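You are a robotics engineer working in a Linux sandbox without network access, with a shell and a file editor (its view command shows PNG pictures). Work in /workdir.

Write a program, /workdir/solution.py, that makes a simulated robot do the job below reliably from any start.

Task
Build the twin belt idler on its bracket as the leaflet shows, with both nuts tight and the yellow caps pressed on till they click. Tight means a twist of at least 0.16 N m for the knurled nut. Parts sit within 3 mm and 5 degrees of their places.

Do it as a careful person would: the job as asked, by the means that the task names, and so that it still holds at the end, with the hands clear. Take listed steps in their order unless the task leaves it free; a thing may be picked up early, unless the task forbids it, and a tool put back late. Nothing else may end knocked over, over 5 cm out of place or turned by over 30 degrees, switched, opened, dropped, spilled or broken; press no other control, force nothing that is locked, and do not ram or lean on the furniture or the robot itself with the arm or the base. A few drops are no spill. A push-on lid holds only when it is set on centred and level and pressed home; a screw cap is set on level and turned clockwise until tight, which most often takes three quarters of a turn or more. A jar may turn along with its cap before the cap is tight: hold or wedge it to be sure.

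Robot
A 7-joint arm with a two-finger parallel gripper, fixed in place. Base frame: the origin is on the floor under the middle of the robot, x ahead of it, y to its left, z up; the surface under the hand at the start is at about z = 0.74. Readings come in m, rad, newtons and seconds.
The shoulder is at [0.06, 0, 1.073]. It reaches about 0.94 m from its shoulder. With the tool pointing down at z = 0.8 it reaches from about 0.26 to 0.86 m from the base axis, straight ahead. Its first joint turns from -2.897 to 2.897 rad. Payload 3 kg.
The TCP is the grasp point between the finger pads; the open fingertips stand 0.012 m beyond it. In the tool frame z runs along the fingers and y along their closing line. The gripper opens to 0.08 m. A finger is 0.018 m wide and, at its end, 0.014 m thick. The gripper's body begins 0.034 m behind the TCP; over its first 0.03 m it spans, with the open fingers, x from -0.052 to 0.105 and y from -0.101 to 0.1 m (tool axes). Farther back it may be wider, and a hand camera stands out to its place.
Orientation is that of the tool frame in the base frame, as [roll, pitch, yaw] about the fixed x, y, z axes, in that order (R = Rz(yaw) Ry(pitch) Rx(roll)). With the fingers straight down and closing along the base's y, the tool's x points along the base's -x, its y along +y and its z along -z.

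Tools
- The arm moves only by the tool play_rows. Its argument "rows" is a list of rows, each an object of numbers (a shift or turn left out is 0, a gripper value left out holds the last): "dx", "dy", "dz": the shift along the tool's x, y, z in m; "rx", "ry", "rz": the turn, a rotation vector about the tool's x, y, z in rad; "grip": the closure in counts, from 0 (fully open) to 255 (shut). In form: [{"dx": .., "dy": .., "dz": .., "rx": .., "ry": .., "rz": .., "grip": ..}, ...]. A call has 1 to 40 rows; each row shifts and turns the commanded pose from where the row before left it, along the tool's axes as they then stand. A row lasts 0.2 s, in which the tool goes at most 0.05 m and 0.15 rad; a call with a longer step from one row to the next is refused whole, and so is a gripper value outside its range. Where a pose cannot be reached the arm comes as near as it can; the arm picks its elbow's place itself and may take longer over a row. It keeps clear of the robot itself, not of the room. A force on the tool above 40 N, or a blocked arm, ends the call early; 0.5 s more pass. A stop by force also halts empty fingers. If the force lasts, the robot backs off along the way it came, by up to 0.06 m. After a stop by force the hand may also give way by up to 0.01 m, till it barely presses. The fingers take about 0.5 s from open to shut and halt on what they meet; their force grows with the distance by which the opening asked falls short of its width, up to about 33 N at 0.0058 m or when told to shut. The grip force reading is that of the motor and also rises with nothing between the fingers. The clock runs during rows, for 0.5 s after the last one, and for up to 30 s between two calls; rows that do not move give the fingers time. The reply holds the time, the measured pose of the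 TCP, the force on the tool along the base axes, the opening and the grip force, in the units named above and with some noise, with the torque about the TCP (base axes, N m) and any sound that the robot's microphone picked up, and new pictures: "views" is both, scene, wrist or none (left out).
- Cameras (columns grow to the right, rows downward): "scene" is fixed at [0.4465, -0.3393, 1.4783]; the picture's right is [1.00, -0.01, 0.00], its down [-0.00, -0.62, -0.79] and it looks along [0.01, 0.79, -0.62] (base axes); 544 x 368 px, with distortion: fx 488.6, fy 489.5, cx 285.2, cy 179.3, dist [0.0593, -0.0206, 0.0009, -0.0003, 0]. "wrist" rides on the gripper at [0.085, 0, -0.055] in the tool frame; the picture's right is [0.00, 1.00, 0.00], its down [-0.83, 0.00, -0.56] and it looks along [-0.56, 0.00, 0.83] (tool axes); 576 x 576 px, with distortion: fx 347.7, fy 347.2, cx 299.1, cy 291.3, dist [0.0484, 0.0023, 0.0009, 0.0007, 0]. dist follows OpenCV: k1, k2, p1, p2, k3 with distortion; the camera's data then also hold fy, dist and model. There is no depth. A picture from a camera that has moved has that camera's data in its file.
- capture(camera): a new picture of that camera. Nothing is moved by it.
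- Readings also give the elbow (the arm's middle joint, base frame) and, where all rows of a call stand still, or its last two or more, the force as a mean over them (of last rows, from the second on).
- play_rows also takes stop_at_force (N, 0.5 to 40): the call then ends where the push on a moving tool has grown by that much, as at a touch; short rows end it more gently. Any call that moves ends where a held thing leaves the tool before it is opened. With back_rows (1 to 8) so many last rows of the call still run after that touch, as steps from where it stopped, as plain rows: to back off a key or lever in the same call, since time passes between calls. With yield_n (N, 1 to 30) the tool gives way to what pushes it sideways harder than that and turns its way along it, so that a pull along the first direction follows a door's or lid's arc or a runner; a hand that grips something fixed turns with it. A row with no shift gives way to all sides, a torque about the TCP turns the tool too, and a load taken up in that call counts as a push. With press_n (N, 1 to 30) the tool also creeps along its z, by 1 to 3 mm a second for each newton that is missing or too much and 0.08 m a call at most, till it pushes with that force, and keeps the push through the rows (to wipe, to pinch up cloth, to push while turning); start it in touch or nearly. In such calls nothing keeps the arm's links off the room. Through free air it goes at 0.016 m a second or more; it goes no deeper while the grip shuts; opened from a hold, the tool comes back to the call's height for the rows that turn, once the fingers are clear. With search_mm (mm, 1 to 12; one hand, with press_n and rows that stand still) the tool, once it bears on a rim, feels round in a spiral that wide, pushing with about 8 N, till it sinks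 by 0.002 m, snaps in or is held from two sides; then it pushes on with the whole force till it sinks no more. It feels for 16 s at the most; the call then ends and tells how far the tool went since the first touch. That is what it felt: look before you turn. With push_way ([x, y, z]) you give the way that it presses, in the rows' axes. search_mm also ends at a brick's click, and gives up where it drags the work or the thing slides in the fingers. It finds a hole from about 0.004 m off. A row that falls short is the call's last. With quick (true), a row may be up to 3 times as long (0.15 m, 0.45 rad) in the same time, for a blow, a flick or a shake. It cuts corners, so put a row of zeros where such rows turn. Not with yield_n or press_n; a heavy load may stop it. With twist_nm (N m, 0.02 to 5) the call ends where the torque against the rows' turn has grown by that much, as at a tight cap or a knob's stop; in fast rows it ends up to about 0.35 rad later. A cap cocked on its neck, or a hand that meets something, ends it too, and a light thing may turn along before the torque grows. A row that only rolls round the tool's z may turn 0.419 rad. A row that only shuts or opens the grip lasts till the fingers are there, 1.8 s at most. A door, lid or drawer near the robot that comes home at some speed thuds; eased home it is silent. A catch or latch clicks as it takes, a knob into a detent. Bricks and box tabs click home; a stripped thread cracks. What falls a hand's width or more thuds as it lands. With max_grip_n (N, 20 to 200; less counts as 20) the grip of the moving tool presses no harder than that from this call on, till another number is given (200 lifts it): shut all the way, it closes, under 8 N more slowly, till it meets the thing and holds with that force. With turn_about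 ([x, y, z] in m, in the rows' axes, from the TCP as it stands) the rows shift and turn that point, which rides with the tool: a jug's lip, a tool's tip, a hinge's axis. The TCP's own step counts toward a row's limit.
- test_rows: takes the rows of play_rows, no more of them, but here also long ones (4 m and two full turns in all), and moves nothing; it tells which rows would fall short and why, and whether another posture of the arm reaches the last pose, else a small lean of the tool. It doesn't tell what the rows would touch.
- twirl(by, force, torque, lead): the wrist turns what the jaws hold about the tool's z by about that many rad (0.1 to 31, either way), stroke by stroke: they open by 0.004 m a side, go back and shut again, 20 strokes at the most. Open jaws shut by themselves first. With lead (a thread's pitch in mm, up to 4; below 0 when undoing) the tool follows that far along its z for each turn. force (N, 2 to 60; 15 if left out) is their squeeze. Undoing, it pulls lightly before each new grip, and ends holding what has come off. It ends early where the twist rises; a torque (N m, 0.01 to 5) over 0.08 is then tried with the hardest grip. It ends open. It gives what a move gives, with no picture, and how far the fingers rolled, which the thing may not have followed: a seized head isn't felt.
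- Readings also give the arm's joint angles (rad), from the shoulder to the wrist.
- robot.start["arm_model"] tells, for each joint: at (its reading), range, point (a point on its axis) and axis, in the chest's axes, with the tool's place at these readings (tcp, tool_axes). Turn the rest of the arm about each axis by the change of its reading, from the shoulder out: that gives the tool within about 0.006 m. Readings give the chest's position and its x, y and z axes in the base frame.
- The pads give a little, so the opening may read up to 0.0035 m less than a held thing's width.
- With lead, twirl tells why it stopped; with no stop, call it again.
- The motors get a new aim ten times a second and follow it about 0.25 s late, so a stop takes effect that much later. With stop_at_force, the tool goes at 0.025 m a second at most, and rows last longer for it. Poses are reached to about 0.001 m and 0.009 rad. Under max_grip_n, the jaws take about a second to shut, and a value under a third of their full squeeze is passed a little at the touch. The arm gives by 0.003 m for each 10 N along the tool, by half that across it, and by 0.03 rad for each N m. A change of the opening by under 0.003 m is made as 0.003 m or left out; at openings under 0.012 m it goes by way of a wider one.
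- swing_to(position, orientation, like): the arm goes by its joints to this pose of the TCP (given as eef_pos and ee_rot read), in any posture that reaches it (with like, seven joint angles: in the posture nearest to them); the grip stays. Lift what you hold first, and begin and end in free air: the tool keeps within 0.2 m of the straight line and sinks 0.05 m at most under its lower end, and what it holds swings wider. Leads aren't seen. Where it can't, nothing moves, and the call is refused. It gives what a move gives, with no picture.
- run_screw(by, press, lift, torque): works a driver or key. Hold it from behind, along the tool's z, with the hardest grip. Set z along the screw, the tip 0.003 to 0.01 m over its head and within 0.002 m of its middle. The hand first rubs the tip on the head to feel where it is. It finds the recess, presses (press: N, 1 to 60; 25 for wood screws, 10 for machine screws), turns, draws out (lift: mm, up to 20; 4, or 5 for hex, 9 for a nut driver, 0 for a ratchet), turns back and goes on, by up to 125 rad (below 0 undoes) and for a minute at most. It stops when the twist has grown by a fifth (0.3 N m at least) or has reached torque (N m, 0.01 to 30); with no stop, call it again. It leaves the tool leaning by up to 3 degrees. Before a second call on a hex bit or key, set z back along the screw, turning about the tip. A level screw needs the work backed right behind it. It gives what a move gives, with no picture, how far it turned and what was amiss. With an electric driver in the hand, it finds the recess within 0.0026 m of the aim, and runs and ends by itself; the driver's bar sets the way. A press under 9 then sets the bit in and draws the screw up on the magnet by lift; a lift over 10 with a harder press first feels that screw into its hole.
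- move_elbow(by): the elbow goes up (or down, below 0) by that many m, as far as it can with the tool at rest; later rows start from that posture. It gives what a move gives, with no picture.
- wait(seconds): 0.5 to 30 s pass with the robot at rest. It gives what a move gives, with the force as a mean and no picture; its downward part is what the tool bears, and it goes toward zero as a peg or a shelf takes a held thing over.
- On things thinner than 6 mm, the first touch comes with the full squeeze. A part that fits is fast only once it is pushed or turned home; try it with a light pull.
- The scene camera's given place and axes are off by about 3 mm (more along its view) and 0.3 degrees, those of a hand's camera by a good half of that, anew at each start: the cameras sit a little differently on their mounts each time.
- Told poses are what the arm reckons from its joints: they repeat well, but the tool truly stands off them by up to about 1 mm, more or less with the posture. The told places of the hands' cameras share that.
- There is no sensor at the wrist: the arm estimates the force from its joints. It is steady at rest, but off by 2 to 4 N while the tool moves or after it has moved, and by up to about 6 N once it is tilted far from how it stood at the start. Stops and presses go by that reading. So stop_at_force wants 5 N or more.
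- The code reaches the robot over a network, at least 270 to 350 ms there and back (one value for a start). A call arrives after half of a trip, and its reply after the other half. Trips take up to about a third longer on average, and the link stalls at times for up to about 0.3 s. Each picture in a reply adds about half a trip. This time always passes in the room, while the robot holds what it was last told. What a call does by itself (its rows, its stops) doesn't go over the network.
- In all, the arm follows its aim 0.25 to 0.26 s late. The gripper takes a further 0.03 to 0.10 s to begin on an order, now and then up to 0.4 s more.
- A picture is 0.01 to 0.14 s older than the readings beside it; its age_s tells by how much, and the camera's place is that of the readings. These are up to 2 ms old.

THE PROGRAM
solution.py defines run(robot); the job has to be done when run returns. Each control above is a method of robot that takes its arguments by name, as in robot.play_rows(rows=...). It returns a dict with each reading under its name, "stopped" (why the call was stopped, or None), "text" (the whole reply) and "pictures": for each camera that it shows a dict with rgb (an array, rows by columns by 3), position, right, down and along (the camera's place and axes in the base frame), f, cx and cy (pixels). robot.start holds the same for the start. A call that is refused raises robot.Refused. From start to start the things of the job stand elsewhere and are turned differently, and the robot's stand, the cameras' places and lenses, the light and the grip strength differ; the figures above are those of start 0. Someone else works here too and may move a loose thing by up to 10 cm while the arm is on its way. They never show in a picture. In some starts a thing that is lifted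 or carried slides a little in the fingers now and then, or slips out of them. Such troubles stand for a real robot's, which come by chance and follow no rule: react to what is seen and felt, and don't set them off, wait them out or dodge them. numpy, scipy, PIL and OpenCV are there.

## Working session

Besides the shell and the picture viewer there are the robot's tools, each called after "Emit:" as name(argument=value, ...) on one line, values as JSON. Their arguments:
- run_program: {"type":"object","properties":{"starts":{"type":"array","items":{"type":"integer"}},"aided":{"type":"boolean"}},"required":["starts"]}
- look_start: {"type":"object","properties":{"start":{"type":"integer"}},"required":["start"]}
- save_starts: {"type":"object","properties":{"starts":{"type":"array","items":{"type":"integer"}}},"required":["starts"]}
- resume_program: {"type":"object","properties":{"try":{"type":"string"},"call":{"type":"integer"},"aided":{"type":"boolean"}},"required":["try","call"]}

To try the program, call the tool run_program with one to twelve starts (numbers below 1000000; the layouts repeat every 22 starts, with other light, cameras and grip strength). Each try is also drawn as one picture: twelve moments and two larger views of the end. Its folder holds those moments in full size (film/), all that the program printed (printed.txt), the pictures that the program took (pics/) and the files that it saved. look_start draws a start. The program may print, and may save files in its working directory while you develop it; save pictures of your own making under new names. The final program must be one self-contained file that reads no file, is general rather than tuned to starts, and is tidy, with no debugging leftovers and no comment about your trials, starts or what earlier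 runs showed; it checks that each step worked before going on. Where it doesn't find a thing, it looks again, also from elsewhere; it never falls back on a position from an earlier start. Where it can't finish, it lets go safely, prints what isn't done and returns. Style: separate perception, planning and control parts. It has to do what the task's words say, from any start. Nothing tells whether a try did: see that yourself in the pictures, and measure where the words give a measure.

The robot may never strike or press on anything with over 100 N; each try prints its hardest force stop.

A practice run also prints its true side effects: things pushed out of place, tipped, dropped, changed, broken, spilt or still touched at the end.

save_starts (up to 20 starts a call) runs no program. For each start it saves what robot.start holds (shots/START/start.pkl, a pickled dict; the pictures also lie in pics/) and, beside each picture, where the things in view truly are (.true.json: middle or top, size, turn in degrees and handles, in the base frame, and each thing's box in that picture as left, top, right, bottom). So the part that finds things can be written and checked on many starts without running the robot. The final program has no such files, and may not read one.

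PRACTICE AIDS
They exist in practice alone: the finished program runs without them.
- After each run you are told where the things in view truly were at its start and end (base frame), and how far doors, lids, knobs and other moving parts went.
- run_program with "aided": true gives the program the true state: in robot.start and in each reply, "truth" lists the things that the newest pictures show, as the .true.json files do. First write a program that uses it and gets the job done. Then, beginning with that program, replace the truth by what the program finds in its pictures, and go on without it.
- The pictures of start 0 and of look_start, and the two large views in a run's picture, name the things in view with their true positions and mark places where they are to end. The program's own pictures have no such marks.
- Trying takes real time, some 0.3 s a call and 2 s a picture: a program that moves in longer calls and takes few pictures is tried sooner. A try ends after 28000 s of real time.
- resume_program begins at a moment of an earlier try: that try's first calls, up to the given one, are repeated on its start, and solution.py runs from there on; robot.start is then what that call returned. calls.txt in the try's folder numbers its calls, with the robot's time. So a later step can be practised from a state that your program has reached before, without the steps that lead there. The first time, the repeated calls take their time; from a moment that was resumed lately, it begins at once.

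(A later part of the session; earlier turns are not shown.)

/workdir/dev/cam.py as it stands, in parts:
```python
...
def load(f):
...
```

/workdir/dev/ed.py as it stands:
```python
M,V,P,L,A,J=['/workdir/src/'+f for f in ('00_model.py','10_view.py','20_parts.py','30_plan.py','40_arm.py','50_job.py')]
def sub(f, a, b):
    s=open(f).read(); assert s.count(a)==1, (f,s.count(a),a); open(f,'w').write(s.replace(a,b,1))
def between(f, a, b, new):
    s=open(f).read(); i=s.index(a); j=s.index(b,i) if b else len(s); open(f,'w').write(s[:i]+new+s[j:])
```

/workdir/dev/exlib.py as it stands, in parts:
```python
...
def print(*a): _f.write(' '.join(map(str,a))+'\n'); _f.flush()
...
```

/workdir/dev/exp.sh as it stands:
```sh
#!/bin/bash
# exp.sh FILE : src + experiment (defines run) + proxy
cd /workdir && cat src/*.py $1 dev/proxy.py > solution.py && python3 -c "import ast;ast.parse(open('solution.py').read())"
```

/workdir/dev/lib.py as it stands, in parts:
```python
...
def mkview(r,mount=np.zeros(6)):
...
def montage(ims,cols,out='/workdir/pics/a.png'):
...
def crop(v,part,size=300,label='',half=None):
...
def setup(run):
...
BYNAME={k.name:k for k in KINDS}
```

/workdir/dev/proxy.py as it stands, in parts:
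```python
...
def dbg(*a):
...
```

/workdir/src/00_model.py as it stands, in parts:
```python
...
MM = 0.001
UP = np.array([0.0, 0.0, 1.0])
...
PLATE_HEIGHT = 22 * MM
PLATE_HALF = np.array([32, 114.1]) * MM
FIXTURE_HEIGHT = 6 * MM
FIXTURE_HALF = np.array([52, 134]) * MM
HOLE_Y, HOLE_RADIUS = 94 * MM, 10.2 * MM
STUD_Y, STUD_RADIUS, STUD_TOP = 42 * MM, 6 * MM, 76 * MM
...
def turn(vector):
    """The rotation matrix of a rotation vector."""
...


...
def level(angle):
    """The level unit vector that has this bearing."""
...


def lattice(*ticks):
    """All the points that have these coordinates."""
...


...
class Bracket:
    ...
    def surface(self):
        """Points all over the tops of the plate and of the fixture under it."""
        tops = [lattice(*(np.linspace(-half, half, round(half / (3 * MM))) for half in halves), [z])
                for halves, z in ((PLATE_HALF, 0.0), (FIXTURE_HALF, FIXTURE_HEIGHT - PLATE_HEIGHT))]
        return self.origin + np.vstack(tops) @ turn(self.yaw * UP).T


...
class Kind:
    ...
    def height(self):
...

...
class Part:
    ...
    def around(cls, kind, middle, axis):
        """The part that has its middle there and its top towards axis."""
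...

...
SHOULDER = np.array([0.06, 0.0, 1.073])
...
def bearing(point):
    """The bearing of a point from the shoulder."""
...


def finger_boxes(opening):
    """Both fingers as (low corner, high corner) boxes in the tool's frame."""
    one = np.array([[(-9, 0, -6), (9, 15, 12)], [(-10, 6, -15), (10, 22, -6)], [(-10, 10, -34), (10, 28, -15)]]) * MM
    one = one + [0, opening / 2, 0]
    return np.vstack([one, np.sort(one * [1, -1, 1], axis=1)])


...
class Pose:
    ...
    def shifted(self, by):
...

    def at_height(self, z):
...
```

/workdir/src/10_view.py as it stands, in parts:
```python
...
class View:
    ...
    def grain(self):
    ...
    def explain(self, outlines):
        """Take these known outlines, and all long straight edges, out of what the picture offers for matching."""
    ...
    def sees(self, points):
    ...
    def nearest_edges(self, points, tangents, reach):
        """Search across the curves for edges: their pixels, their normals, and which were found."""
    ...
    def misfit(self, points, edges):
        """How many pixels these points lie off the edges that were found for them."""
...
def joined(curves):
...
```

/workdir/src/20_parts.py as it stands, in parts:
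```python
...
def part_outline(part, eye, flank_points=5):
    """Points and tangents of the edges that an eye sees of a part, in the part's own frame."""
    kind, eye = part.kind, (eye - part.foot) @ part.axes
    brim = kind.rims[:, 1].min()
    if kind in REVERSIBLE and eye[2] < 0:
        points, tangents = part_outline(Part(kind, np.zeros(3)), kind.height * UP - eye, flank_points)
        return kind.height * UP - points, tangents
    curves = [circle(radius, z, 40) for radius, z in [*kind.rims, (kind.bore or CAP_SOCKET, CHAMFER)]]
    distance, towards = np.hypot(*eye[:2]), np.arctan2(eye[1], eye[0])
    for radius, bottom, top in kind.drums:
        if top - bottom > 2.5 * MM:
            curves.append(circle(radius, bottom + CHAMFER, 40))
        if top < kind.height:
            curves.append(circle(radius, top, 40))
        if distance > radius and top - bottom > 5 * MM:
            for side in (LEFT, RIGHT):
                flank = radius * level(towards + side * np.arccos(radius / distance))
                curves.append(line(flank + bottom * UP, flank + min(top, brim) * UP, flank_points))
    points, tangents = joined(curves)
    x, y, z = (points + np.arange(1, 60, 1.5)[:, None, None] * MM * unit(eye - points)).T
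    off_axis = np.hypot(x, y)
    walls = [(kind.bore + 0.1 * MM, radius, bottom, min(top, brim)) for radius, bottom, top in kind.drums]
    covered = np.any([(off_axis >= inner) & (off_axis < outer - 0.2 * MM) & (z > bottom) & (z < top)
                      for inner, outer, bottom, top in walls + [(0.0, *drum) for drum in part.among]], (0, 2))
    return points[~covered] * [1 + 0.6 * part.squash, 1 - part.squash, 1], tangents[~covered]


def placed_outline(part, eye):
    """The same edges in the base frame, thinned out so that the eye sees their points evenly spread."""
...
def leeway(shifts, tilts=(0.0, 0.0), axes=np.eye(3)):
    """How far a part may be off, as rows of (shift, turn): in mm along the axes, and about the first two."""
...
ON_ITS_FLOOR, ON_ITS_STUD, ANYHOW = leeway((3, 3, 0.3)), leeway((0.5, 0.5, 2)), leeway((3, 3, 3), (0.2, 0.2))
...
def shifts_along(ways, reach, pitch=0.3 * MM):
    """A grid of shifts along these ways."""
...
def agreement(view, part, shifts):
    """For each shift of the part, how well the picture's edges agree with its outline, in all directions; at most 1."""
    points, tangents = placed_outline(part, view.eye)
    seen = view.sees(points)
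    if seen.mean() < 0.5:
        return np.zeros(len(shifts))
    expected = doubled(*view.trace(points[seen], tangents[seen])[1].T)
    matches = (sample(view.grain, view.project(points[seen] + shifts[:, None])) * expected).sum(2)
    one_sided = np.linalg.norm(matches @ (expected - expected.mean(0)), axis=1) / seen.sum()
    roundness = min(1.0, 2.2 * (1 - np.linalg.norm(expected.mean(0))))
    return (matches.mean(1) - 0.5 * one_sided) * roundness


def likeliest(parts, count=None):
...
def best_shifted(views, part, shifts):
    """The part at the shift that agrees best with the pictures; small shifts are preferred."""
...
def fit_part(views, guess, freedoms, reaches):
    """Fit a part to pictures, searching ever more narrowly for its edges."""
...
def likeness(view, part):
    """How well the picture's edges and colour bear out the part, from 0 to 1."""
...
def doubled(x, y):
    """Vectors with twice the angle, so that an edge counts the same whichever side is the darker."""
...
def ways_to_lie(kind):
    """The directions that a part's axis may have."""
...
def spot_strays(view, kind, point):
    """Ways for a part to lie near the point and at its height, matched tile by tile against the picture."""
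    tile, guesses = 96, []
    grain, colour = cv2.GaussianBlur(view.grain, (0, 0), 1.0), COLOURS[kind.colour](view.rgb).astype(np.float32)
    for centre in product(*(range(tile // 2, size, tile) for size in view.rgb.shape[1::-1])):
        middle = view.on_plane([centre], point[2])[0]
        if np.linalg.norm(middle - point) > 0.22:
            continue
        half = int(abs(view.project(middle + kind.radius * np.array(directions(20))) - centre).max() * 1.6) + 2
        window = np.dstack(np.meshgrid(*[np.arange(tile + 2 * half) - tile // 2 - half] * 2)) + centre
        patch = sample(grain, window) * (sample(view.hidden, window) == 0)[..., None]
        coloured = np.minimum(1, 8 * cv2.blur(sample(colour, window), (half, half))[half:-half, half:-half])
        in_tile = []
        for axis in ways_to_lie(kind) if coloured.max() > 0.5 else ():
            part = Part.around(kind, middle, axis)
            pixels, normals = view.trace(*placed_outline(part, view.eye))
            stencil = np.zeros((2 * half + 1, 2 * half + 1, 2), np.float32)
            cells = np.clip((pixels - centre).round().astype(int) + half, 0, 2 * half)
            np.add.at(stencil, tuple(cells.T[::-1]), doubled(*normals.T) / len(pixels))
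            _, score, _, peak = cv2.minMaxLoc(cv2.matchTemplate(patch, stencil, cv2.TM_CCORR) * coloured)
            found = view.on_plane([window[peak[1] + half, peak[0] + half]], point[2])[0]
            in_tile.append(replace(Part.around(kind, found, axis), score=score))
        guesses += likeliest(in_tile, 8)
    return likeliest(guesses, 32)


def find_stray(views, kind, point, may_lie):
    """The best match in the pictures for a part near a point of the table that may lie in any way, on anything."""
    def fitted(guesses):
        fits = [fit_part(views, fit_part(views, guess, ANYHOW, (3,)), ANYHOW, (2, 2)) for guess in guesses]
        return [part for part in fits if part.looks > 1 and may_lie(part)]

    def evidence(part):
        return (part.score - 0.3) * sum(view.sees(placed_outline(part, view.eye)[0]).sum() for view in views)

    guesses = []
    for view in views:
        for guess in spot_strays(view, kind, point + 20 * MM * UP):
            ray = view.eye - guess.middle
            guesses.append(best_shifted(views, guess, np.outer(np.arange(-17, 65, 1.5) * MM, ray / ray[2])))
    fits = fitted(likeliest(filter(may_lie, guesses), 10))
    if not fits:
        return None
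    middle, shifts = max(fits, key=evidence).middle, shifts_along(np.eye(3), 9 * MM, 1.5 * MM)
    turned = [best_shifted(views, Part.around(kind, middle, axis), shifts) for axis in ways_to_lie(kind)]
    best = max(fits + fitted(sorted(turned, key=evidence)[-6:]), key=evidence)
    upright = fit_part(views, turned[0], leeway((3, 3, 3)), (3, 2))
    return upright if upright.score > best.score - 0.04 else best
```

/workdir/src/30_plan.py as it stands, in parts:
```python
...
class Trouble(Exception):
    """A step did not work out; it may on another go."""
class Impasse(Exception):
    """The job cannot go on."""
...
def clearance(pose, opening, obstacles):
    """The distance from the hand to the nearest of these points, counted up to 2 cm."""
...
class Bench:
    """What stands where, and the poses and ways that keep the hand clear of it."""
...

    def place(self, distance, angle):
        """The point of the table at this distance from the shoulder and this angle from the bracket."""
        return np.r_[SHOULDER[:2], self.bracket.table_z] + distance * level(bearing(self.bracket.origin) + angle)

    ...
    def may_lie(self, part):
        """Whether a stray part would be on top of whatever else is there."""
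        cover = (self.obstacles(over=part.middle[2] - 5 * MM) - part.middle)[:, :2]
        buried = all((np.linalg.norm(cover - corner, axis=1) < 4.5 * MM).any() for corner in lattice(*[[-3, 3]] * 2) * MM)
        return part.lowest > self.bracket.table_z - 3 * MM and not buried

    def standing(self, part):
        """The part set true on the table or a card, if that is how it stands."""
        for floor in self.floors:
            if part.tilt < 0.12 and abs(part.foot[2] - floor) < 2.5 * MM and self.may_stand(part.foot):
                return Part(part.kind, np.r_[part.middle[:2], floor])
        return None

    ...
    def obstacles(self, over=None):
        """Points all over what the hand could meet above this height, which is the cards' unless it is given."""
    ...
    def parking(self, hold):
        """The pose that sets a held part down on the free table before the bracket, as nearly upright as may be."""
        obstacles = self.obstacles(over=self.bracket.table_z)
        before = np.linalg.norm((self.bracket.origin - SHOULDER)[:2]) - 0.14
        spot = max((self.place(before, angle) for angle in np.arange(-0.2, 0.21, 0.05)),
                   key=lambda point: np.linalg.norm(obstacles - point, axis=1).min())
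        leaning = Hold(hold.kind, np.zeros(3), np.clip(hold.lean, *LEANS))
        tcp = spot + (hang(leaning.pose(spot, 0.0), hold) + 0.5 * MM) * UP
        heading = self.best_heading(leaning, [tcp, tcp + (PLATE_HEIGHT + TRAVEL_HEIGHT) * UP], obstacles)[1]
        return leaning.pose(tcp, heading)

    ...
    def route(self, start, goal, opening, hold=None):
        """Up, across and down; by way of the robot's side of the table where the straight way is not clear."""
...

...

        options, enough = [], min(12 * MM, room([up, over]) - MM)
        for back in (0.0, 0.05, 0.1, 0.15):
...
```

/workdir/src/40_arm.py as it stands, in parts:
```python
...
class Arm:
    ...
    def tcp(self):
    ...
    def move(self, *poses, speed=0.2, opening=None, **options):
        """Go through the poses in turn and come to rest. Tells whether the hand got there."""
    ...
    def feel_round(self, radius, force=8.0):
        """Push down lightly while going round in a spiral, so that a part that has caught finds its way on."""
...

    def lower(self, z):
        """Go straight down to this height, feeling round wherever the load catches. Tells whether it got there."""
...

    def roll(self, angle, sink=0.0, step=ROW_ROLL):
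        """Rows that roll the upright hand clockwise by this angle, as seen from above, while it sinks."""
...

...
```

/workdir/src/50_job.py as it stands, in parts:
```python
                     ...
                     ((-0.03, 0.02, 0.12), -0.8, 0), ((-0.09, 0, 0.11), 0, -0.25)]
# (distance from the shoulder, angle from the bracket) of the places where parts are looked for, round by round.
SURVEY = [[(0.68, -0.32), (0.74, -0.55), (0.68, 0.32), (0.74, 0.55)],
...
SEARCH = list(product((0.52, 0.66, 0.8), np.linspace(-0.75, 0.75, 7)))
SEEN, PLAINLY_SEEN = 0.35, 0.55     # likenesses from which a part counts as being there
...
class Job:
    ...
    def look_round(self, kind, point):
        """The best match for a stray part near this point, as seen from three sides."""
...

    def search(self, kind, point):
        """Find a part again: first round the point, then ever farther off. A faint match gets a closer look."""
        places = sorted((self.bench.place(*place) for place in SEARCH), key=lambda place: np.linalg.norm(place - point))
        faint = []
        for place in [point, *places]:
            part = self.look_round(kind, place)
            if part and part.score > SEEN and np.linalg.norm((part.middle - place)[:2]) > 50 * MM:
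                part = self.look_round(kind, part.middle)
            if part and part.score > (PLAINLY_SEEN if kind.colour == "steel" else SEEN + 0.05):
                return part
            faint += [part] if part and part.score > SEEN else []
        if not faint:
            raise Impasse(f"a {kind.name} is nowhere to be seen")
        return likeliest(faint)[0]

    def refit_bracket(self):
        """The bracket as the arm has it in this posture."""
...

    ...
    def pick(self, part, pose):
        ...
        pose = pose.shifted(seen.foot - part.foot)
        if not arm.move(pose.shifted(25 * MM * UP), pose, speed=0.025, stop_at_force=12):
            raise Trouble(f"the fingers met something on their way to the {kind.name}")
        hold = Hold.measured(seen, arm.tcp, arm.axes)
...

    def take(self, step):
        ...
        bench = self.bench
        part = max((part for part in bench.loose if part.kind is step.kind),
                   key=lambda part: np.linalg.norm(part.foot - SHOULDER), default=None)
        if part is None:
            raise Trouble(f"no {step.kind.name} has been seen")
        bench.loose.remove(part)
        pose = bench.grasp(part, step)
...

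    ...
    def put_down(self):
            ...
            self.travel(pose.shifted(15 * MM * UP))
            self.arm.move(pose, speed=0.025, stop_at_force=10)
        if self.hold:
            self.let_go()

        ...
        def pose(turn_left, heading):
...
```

```bash
cd /workdir && cat /tmp/stray.txt; cat > dev/rec.py <<'E'
import sys,glob,re
for f in sorted(glob.glob('/workdir/runs/'+sys.argv[1]+'/log.txt')):
    print('\n'+f.split('/')[3],end='')
    for l in open(f):
        l=l.strip(); w=l.split(); N=lambda s:[float(x) for x in re.findall(r'-?\d+\.\d+(?:e-\d+)?',s)]
        if l.startswith('DROPPED') or l=='TROUBLE': print('\n ',w[-1] if len(w)>1 else last,end=': ')
        elif l.startswith('TAKE'): last=l.split('[')[0].split()[-1]
        elif l.startswith('ROUND'): print('none' if w[-1]=='None' else 't%s/s%s'%(w[-3],w[-1][1:4]),end=' ')
        elif l.startswith('RESCUE'): print('R-none' if w[-1]=='None' else 'R(l%.1f w%.1f)'%tuple(N(l)[-2:]),end=' ')
        elif l.startswith('PARK'): print('P(%.1f/%.1f)'%tuple(N(l)[-2:]),end=' ')
        elif l.startswith('OVER'): print('O(%.1f/%s)'%(N(l)[-2],w[-1]),end=' ')
        elif l.startswith(('TROUBLE','IMPASSE')): print('<%s>'%l[8:70],end=' ')
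        elif l.startswith('RESULT'): print(w[-1],end='')
        elif l.startswith('SEAT'): print('S'+w[-1][1:],end=' ')
        elif 'Traceback' in l: print('CRASH',end='')
E
python3 dev/rec.py '023_*'
```

```text
1 tube          12.1s score 0.62 n3 tilt  11 err 2.1 true [0.278, 0.629, 0.755] tilt 0
2 spacer        9.3s score 0.64 n3 tilt  91 err 0.4 true [0.242, 0.631, 0.76] tilt 90
2 bearing       11.3s score 0.55 n3 tilt  24 err 0.4 true [0.163, 0.741, 0.759] tilt 25
2 plain pulley  24.2s score 0.58 n3 tilt  86 err 5.0 true [0.614, 0.543, 0.768] tilt 90
2 shield        31.1s score 0.51 n3 tilt   0 err 1.2 true [0.518, 0.529, 0.774] tilt 5
3 liner         17.2s score 0.44 n3 tilt  73 err 2.2 true [0.653, 0.48, 0.749] tilt 73
3 tube          17.8s score 0.51 n3 tilt  88 err 1.4 true [0.361, 0.595, 0.749] tilt 90
3 shield        45.6s score 0.79 n3 tilt 178 err 1.9 true [0.447, 0.562, 0.767] tilt 180
5 liner         15.7s score 0.44 n3 tilt  76 err 0.7 true [0.679, 0.209, 0.749] tilt 73
6 bearing       12.3s score 0.50 n3 tilt  15 err 4.4 true [0.203, 0.73, 0.76] tilt 29
7 liner         18.1s score 0.44 n3 tilt  68 err 2.1 true [0.829, 0.273, 0.757] tilt 73
7 spacer        6.1s score 0.35 n3 tilt  88 err 1.4 true [0.191, 0.673, 0.76] tilt 90


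023_start1
  mount: t1.13/s.69 R(l-0.4 w4.6) P(0.8/0.8) t0.00/s.87 ok0
  liner: t1.30/s.46 t1.30/s.44 R(l0.8 w4.9) P(-0.5/-0.5) t0.00/s.80 ok0
  spacer: t0.00/s.76 t0.00/s.82 ok0
  bearing: t1.05/s.39 t0.50/s.46 R(l-0.1 w2.9) <the bearing is no longer where it was> t1.26/s.55 t1.08/s.38 t1.27/s.39 t0.60/s.41 R-none <the hand cannot get at the bearing> t1.06/s.47 t1.13/s.49 R-none <the hand cannot get at the bearing> fail
  tube: t0.00/s.72 ok0
  pulley: t0.18/s.69 t0.19/s.69 R(l0.1 w2.2) P(-0.1/-0.1) <the arm did not get there (out of reach)> P(-0.1/-0.1) t0.59/s.82 R(l-0.5 w4.8) P(0.1/0.1) <the arm did not get there (out of reach)> P(0.1/0.1) t0.28/s.75 R(l-0.2 w3.7) P(0.1/0.1) t0.00/s.74 ok2
  shield: t0.00/s.87 t0.00/s.87 ok0
  nut: t1.58/s.67 R(l-0.5 w5.3) <the fingers met something on their way to the nut> t1.59/s.65 R(l-0.5 w5.3) <the fingers met something on their way to the nut> t1.59/s.66 R(l-0.5 w5.3) P(0.9/1.1) t0.00/s.88 ok2
  cap: t0.53/s.77 R(l-0.5 w3.7) P(0.0/0.0) t0.44/s.77 R(l0.1 w3.7) P(0.5/0.5) t0.00/s.71 R(l0.1 w2.7) P(0.1/0.1) t0.38/s.72 R(l-0.1 w3.4) P(0.3/0.3) t0.51/s.75 R(l0.5 w6.4) P(-0.0/-0.0) t0.54/s.73 R(l-0.2 w3.4) P(0.3/0.3) t0.00/s.64 <the cap does not stay upright> fail
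023_start2
  mount: t1.12/s.63 R(l-0.2 w5.2) P(0.9/0.9) t0.00/s.88 ok0
  liner: t1.33/s.41 R(l-0.5 w4.5) P(0.8/0.8) t0.00/s.81 ok0
  spacer: t0.00/s.89 t0.00/s.87 ok0
  bearing: t0.00/s.83 t0.00/s.82 ok0
  tube: t1.29/s.50 t0.90/s.49 t1.14/s.53 t0.91/s.48 t0.87/s.49 t0.89/s.47 t1.17/s.47 t0.92/s.48 t0.97/s.37 t0.89/s.48 t0.87/s.42 t1.55/s.42 t1.60/s.37 t1.76/s.38 t1.11/s.45 t0.99/s.47 t0.97/s.44 t1.43/s.46 <the arm did not get there (out of reach)> <the arm did not get there (out of reach)> <the arm did not get there (out of reach)> fail
  pulley: t0.00/s.60 t0.20/s.64 R(l-0.1 w2.0) P(0.1/0.1) t0.00/s.86 ok0
  shield: t2.46/s.21 t0.00/s.58 t2.48/s.19 t0.00/s.60 t2.87/s.30 t0.00/s.58 t0.41/s.37 t0.00/s.68 t1.56/s.26 t0.00/s.64 t0.40/s.35 t2.48/s.21 t1.75/s.30 t2.88/s.41 t2.79/s.36 t0.86/s.40 t2.10/s.32 t2.38/s.39 t2.76/s.29 t2.84/s.29 t1.65/s.31 t2.49/s.33 t2.72/s.43 t2.62/s.39 t2.82/s.42 t2.04/s.32 t0.00/s.34 t3.13/s.31 t2.63/s.30 t2.73/s.26 t2.38/s.29 t2.66/s.28 R-none <the hand cannot get at the shield> t2.75/s.28 t2.61/s.37 t2.47/s.35 t2.81/s.22 t2.86/s.31 t2.51/s.41 t2.99/s.32 t2.71/s.37 t2.47/s.37 t2.57/s.41 t2.56/s.25 t0.00/s.63 t0.43/s.35 t1.62/s.34 t0.00/s.57 t2.99/s.09 t2.61/s.16 t1.58/s.36 t1.22/s.43 t0.34/s.31 t0.00/s.68 t2.87/s.33 t2.65/s.39 t2.74/s.36 t0.00/s.36 t2.06/s.35 t2.38/s.40 t2.65/s.31 t2.99/s.24 t2.54/s.35 t2.83/s.41 t2.84/s.38 t2.39/s.32 R-none <the hand cannot get at the shield> t3.00/s.32 t0.00/s.34 t0.00/s.36 t2.75/s.28 t2.23/s.31 t2.78/s.41 t2.80/s.32 t3.01/s.34 t2.75/s.33 t0.00/s.68 t2.94/s.20 t0.00/s.58 t0.40/s.38 t0.00/s.36 t2.05/s.28 t0.00/s.58 t0.00/s.05 t0.67/s.24 t1.66/s.31 t0.00/s.66 t1.89/s.24 t2.57/s.43 t2.57/s.31 t2.47/s.22 t2.84/s.38 t2.94/s.30 t2.65/s.37 t2.93/s.32 t2.62/s.29 t2.54/s.28 t2.80/s.30 R-none <the hand cannot get at the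 shield> fail
  nut: t0.69/s.50 t0.25/s.45 R-none <the hand cannot get at the nut> t0.48/s.50 t1.51/s.56 R-none <the hand cannot get at the nut> t1.58/s.54 t1.57/s.53 R-none <the hand cannot get at the nut> fail<the cap is no longer where it was> fail
023_start5
  mount: t1.13/s.79 R(l-0.4 w4.6) P(0.8/0.8) t0.00/s.88 ok0
  liner: t3.11/s.78 R(l-0.5 w3.2) P(0.9/2.7) t1.12/s.52 R(l-0.2 w5.5) P(0.9/0.9) t0.00/s.83 ok0
  spacer: t0.00/s.90 ok0<the arm did not get there (stopped in row 29: the force on the> P(0.2/0.2) fail<the arm did not get there (out of reach)> P(0.0/0.0) fail
  pulley: t0.00/s.62 ok0<the arm did not get there (stopped in row 22: the force on the> P(0.0/0.0) fail
  nut: t0.00/s.80 t0.00/s.84 ok0
  cap: t0.00/s.70 R(l0.1 w3.2) P(0.1/0.1) <the arm did not get there (out of reach)> P(0.1/0.1) <the arm did not get there (out of reach)> P(0.1/0.1) t0.45/s.58 R(l-0.1 w4.0) <the cap is no longer where it was> fail
```

```bash
cd /workdir && python3 - <<'E'
import pickle
for s in (1,2,5):
    L=pickle.load(open('runs/023_start%d/log.pkl'%s,'rb')); n=0
    for i,r in enumerate(L):
        x=[l for l in r['text'].split('\n') if 'reach' in l or 'force on the tool' in l]
        if x and n<5: n+=1; print(s,i,L[i-1]['eef_pos'],L[i-1]['joint angles'],'->',r['eef_pos'],r['joint angles'],r['contact_force'],x[0][-110:])
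E
cat > dev/v4.py <<'E'
from lib import *
ims=[]
for run,name,sl in (('023_start1','bearing',slice(0,6)),('023_start1','nut',slice(0,2)),('023_start1','plain pulley',slice(0,3)),('023_start1','cap',slice(0,3)),('023_start2','shield',slice(0,5)),('023_start2','nut',slice(0,4)),('023_start2','tube',slice(0,3)),('023_start5','cap',slice(0,2))):
    L,m,b=setup(run)
    for r in [r for r in L if r.get('tags',{}).get('name')==name and r['tags']['kind']=='stray'][sl]:
        t=r['tags']; v=mkview(r,m); p=Part(BYNAME[name],t['foot'],axes=t['axes'])
        ims.append(crop(v,p,210,'%s %s %.2f z%.0f'%(run[-1:],name[-6:],likeness(v,p),(p.lowest-b.table_z)*1e3),half=p.kind.radius*1500+30))
montage(ims,7)
E
python3 dev/v4.py
```

```text
1 150 [0.4666, 0.3913, 0.793] [0.476, 0.529, 0.244, 2.225, -0.387, 0.284, 0.281] -> [0.467, 0.3923, 0.79] [0.478, 0.538, 0.241, 2.22, -0.384, 0.283, 0.288] [0.1, -3.2, 4.3] l changed by as much as was asked; the commanded pose now lies on the row's line, as far along as the tool got
1 161 [0.4645, 0.3901, 0.7903] [0.581, 0.559, 0.178, 2.08, -0.152, 0.616, 0.098] -> [0.4647, 0.3906, 0.7895] [0.583, 0.56, 0.176, 2.079, -0.155, 0.613, 0.101] [-1.2, -0.9, 4.3] l changed by as much as was asked; the commanded pose now lies on the row's line, as far along as the tool got
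1 213 [0.4722, 0.4136, 0.8141] [0.276, 0.709, 0.456, 1.815, 0.099, 1.005, -2.337] -> [0.4739, 0.4144, 0.7682] [0.291, 0.808, 0.436, 1.785, 0.072, 0.935, -2.346] [0.7, 1.5, -0.2] l changed by as much as was asked; the commanded pose now lies on the row's line, as far along as the tool got
1 219 [0.4732, 0.414, 0.8129] [0.244, 0.723, 0.489, 1.813, 0.072, 0.998, -2.316] -> [0.4741, 0.4146, 0.7681] [0.26, 0.817, 0.469, 1.789, 0.044, 0.927, -2.327] [0.8, 2.9, -0.3] l changed by as much as was asked; the commanded pose now lies on the row's line, as far along as the tool got
1 255 [0.3562, 0.4791, 0.772] [0.923, 0.579, 0.086, 2.124, -0.143, 0.466, -0.49] -> [0.3563, 0.4792, 0.7619] [0.925, 0.604, 0.084, 2.114, -0.148, 0.45, -0.487] [0.7, -1.4, 1.0] l changed by as much as was asked; the commanded pose now lies on the row's line, as far along as the tool got
2 160 [0.0668, 0.4343, 0.9407] [1.166, -0.133, 0.394, 2.592, 0.086, 0.677, 0.073] -> [0.1542, 0.2442, 0.9397] [0.428, -1.117, 1.009, 3.033, 0.97, 1.175, -0.866] [-1.0, 0.4, 0.2] roached as far as the arm can: row 6 (row 6: the arm would meet the robot's body; short by 0.02 m and 0.0 rad)
2 161 [0.1542, 0.2442, 0.9397] [0.428, -1.117, 1.009, 3.033, 0.97, 1.175, -0.866] -> [0.1542, 0.244, 0.9399] [0.429, -1.115, 1.007, 3.035, 0.967, 1.173, -0.864] [-1.3, 0.3, 0.3] ched as far as the arm can: row 1 (row 1: the arm would meet the robot's body; short by 0.036 m and 0.052 rad)
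2 162 [0.1542, 0.244, 0.9399] [0.429, -1.115, 1.007, 3.035, 0.967, 1.173, -0.864] -> [0.1542, 0.244, 0.9399] [0.429, -1.117, 1.007, 3.035, 0.967, 1.173, -0.864] [-1.3, 0.3, 0.3] ached as far as the arm can: row 1 (row 1: the arm would meet the robot's body; short by 0.036 m and 0.07 rad)
5 95 [0.7339, 0.4762, 0.7654] [0.288, 1.374, 0.665, 0.873, -0.829, 0.848, -2.864] -> [0.6476, 0.0116, 0.8141] [0.176, 0.771, 0.073, 1.676, -0.82, 1.36, -0.585] [-3.7, 0.4, 0.7] ol passed its limit at 40 N (the readings are from after the stop); the commanded pose is now the measured one
5 128 [0.6145, -0.2475, 0.7652] [-0.374, 0.674, -0.044, 1.965, 0.058, 0.504, -0.038] -> [0.6551, 0.0043, 0.8289] [0.134, 0.831, 0.103, 1.52, -0.724, 1.52, -0.548] [-2.3, 0.2, -0.1] ol passed its limit at 40 N (the readings are from after the stop); the commanded pose is now the measured one
```

View /workdir/pics/a.png

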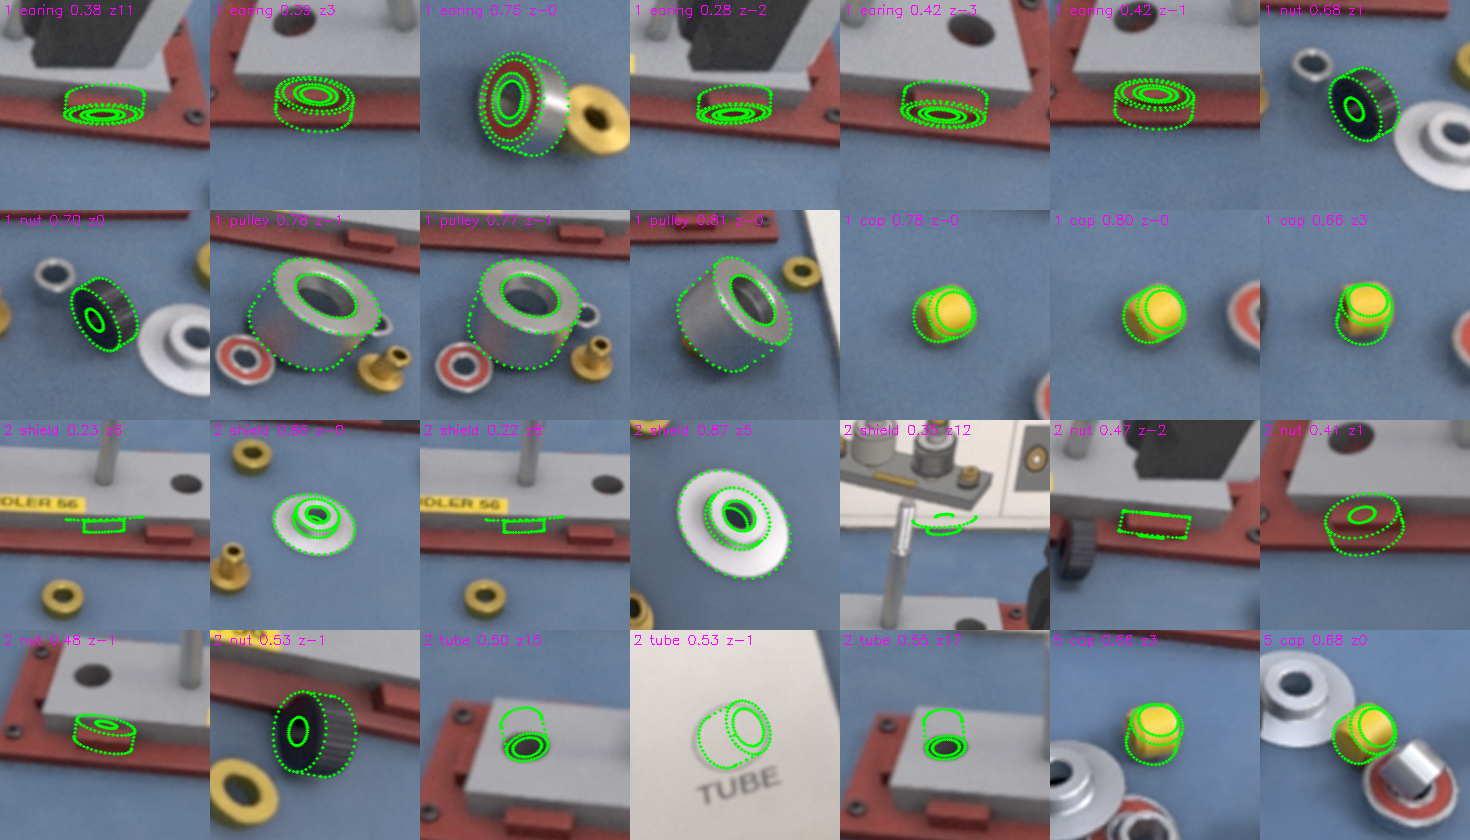

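```bash
cd /workdir && cat > dev/v4.py <<'E'
from lib import *
ims=[]
for run,name,sl in (('023_start1','liner',slice(1,3)),('023_start2','liner',slice(0,2)),('023_start1','cap',slice(0,4))):
    L,m,b=setup(run)
    for i in [i for i,r in enumerate(L) if r.get('tags',{}).get('name')==name and r['tags']['kind']=='stray'][sl]:
        t=L[i]['tags']; p=Part(BYNAME[name],t['foot'],axes=t['axes'])
        for r in L[i-2:i+1]:
            v=mkview(r,m); ims.append(crop(v,p,230,'%s %s %.2f z%.0f'%(run[-1:],name[-6:],likeness(v,p),(p.lowest-b.table_z)*1e3)))
montage(ims,6)
E
python3 dev/v4.py
```

```text
(no output)
```

View /workdir/pics/a.png

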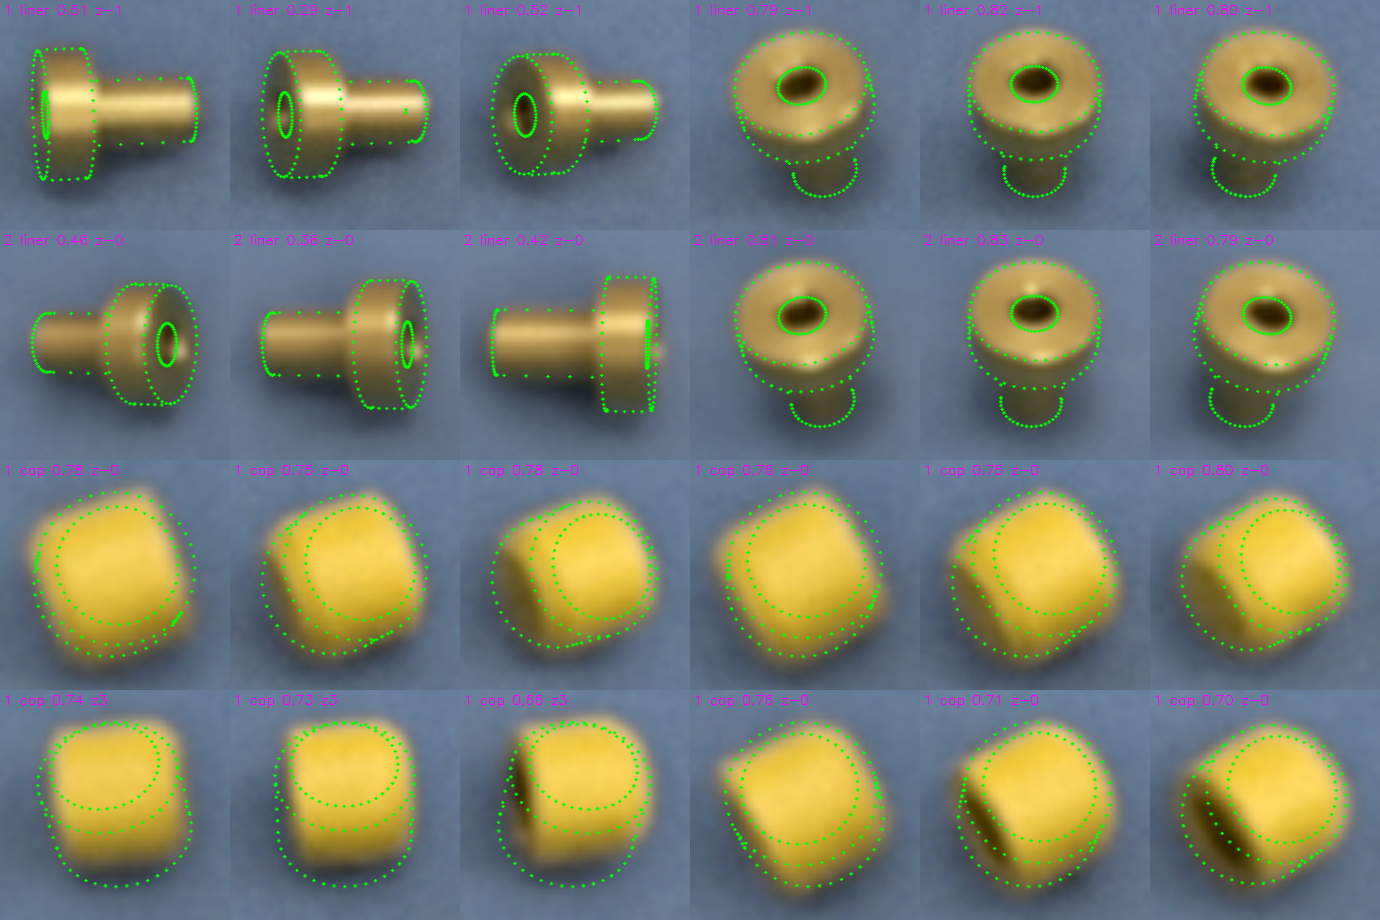

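```bash
cd /workdir/dev && python3 - <<'E'
from ed import *
sub(P,'''    roundness = min(1.0, 2.2 * (1 - np.linalg.norm(expected.mean(0))))
    return (matches.mean(1) - 0.5 * one_sided) * roundness
''','''    return (matches.mean(1) - 0.5 * one_sided) * variety(expected)


def variety(grain):
    """1 for edges that run in all directions, down to 0 for parallel ones."""
    return min(1.0, 2.2 * (1 - np.linalg.norm(grain.mean(0))))
''')
sub(P,'''            stencil = np.zeros(''','''            if variety(doubled(*normals.T)) < 1:
                continue
            stencil = np.zeros(''')
between(P,'def find_stray(',None,'''def closeness(view, part):
    """The share of the part's outline that has an edge of the picture right on it."""
    points, tangents = placed_outline(part, view.eye)
    return (abs(view.misfit(points, view.nearest_edges(points, tangents, 2))) < 0.8).sum() / len(points)


def fit_stray(views, guess, freedoms):
    """Fit a rough guess. Its score also counts how closely the edges lie, since shading can mimic an outline."""
    part = fit_part(views, fit_part(views, guess, freedoms, (3,)), freedoms, (2, 2))
    close = [closeness(view, part) for view in views if view.sees(part.surface).mean() > 0.5]
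    return replace(part, score=(part.score + min(np.mean(close), 2 * part.score)) / 2 if len(close) > 1 else 0.0)


def find_stray(views, kind, point, may_lie):
    """The best match in the pictures for a part near a point of the table that may lie in any way, on anything."""
    def fitted(guesses):
        return list(filter(may_lie, (fit_stray(views, guess, ANYHOW) for guess in guesses)))

    def evidence(part):
        return part.score * sum(len(placed_outline(part, view.eye)[0]) for view in views) ** 0.3

    guesses = []
    for view in views:
        for guess in spot_strays(view, kind, point + 20 * MM * UP):
            ray = view.eye - guess.middle
            guesses.append(best_shifted(views, guess, np.outer(np.arange(-17, 65, 1.5) * MM, ray / ray[2])))
    fits = fitted(likeliest(filter(may_lie, guesses), 10))
    if not fits:
        return None
    middle, shifts = max(fits, key=evidence).middle, shifts_along(np.eye(3), 9 * MM, 1.5 * MM)
    turned = [best_shifted(views, Part.around(kind, middle, axis), shifts) for axis in ways_to_lie(kind)]
    of_each_tilt = [max(turned[i:i + 12], key=evidence) for i in range(0, len(turned), 12)]
    best, upright = max(fits + fitted(of_each_tilt), key=evidence), fit_stray(views, turned[0], leeway((3, 3, 3)))
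    return upright if evidence(upright) > 0.95 * evidence(best) else best
''')
E
cd .. && cat > dev/t_stray2.py <<'E'
from lib import *
from multiprocessing import Pool
cv2.setNumThreads(1)
def one(a):
    run,name,sl=a; L,m,b=setup(run); out=''; ims=[]; k=BYNAME[name]
    for i in [i for i,r in enumerate(L) if r.get('tags',{}).get('name')==name and r['tags']['kind']=='stray'][sl]:
        V=[mkview(r,m) for r in L[i-2:i+1]]; tcp=np.array(L[i-1]['eef_pos']); point=np.r_[tcp[:2],b.table_z]+.072*level(bearing(tcp)); B=Bench(b,None)
        for v in V: v.explain([])
        p=find_stray(V,k,point,lambda q:B.may_lie(q) and np.linalg.norm(q.middle-point)<.12)
        if p is None: out+='none; '; continue
        out+='%s %s t%.0f s%.2f z%.0f; '%(run[-1],name,np.degrees(p.tilt),p.score,(p.lowest-b.table_z)*1e3); ims.append(crop(V[2],p,150,'%.2f'%p.score))
    return out,ims
with Pool(2) as P: R=P.map(one,(('023_start1','cap',slice(0,7)),('023_start5','cap',slice(0,2)),('023_start2','shield',slice(0,3)),('023_start1','bearing',slice(0,4)),('023_start2','nut',slice(0,4))),1)
print('\n'.join(r[0] for r in R)); montage(sum((r[1] for r in R),[]),10)
E
time OMP_NUM_THREADS=1 OPENBLAS_NUM_THREADS=1 python3 dev/t_stray2.py
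```

```text
1 cap t33 s0.67 z0; 1 cap t91 s0.71 z0; 1 cap t40 s0.61 z-1; 1 cap t33 s0.63 z-1; 1 cap t34 s0.65 z-1; 1 cap t31 s0.64 z-1; 1 cap t84 s0.68 z-1; 
5 cap t95 s0.70 z0; 5 cap t25 s0.60 z0; 
2 shield t0 s0.86 z-0; 2 shield t0 s0.84 z-1; 2 shield t0 s0.85 z-0; 
1 bearing t69 s0.47 z-1; 1 bearing t64 s0.46 z-1; 1 bearing t61 s0.51 z1; 1 bearing t69 s0.48 z-1; 
2 nut t0 s0.80 z10; 2 nut t10 s0.00 z-1; 2 nut t0 s0.80 z10; 2 nut t51 s0.43 z3; 
real	3m15.167s
user	5m24.978s
sys	0m9.178s
```

View /workdir/pics/a.png

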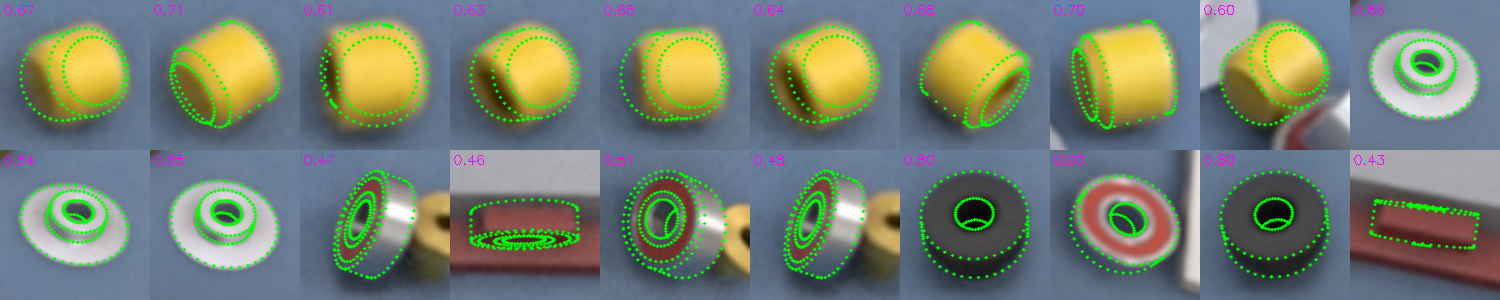

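```bash
cd /workdir/dev && python3 - <<'E'
from ed import *
sub(P,'''        return part.score * sum(len(placed_outline(part, view.eye)[0]) for view in views) ** 0.3
''','''        """A match counts more where its outline is long and where the part would rest on flat ground."""
        length = sum(len(placed_outline(part, view.eye)[0]) for view in views)
        return part.score * length ** 0.3 * (1.12 if abs(np.sin(2 * part.tilt)) < 0.25 else 1.0)
''')
sub(M,'''HOLE_Y, HOLE''','''SLABS = (PLATE_HALF, 0.0), (FIXTURE_HALF, FIXTURE_HEIGHT - PLATE_HEIGHT)    # with the heights of their tops
HOLE_Y, HOLE''')
sub(M,'((PLATE_HALF, 0.0), (FIXTURE_HALF, FIXTURE_HEIGHT - PLATE_HEIGHT))]','SLABS]')
between(L,'        cover = (self.obstacles(over','    def standing','''        cover = (self.obstacles(over=part.middle[2] - 5 * MM) - part.middle)[:, :2]
        corners = lattice([-3, 3], [-3, 3]) * MM
        buried = all((np.linalg.norm(cover - corner, axis=1) < 4.5 * MM).any() for corner in corners)
        local = (part.surface - self.bracket.origin) @ turn(self.bracket.yaw * UP)
        sunk = any(((abs(local[:, :2]) < halves - 3 * MM).all(1) & (local[:, 2] < top - 3 * MM)).any()
                   for halves, top in [*SLABS, (np.inf, -PLATE_HEIGHT)])
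        return not buried and not sunk and 0.42 < distance(part.middle) < 0.9

''')
sub(M,'''def finger_boxes(''','''def distance(point):
    """The level distance of a point from the shoulder."""
    return np.linalg.norm((point - SHOULDER)[:2])


def finger_boxes(''')
sub(L,'''        before = np.linalg.norm((self.bracket.origin - SHOULDER)[:2]) - 0.14
        spot = max((self.place(before, angle)''','''        spot = max((self.place(distance(self.bracket.origin) - 0.14, angle)''')
sub(L,'def place(self, distance, angle):','def place(self, reach, angle):')
sub(L,'+ distance * level(bearing(self.bracket.origin) + angle)','+ reach * level(bearing(self.bracket.origin) + angle)')
s=open(P).read(); a=s.index('    distance, towards = np.hypot'); b=s.index('    points, tangents = joined(curves)'); open(P,'w').write(s[:a]+s[a:b].replace('distance','away')+s[b:])
sub(L,'''        options, enough = [], min(''','''        if clearance(goal, opening, obstacles) == 0:
            raise Trouble("there is no room for the hand")
        options, enough = [], min(''')
between(J,'    def search(self','    def refit_bracket','''    def search(self, kind, point):
        """Find a part again: first round the point, then ever farther off. A distant match gets a closer look."""
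        places = sorted((self.bench.place(*place) for place in SEARCH), key=lambda place: np.linalg.norm(place - point))
        best, enough = Part(kind, point, 0.0), SEEN + 0.1 if kind.colour == "yellow" else PLAINLY_SEEN
        for place in [point, *places]:
            part = self.look_round(kind, place)
            if part and part.score > SEEN and np.linalg.norm((part.middle - place)[:2]) > 50 * MM:
                part = self.look_round(kind, part.middle)
            best = likeliest([best, part or best])[0]
            if best.score > enough:
                break
        if best.score < SEEN:
            raise Impasse(f"a {kind.name} is nowhere to be seen")
        return best

''')
sub(J,'''        if not arm.move(pose.shifted(25 * MM * UP), pose, speed=0.025, stop_at_force=12):
''','''        if not (arm.move(pose.shifted(30 * MM * UP), speed=0.05) and arm.lower(pose.tcp[2], spirals=(0.0,))):
''')
sub(J,'''            self.arm.move(pose, speed=0.025, stop_at_force=10)
''','''            self.arm.lower(pose.tcp[2], spirals=(0.0,))
''')
sub(J,'''        part = max((part for part in bench.loose if part.kind is step.kind),
                   key=lambda part: np.linalg.norm(part.foot - SHOULDER), default=None)
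        if part is None:
            raise Trouble(f"no {step.kind.name} has been seen")
''','''        choice = [part for part in bench.loose if part.kind is step.kind]
        if not choice:
            raise Trouble(f"no {step.kind.name} has been seen")
        part = max(choice, key=lambda part: distance(part.foot))
''')
between(A,'    def lower(','    def roll(','''    def lower(self, z, spirals=(1.2 * MM, 3 * MM)):
        """Go straight down to this height. Tells whether the hand got there.

        Wherever it catches, it feels round in these spirals one by one; 0 stands for a plain new try.
        """
        caught, untried = np.inf, []
        for _ in range(10):
            self.move(self.pose.at_height(z), speed=0.025, stop_at_force=8)
            dbg('lower', '%.1f' % ((self.tcp[2] - z) * 1e3), untried)
            if self.lost_load or self.tcp[2] < z + 1.5 * MM:
                return not self.lost_load
            if self.tcp[2] < caught - 2 * MM:
                caught, untried = self.tcp[2], list(spirals)
            if not untried:
                break
            if radius := untried.pop(0):
                self.feel_round(radius)
            if self.lost_load:
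                break
        return False

''')
E
cd .. && grep -n "def take" -A22 src/50_job.py | head -5
```

```text
191:    def take(self, step):
192-        """Take the farthest of the parts that suit the step."""
193-        bench = self.bench
194-        choice = [part for part in bench.loose if part.kind is step.kind]
195-        if not choice:
```

```bash
cd /workdir && dev/exp.sh dev/e5.py; (OMP_NUM_THREADS=1 OPENBLAS_NUM_THREADS=1 nohup python3 dev/t_stray.py > /tmp/stray.txt 2>&1 &)
```

```text
(no output)
```

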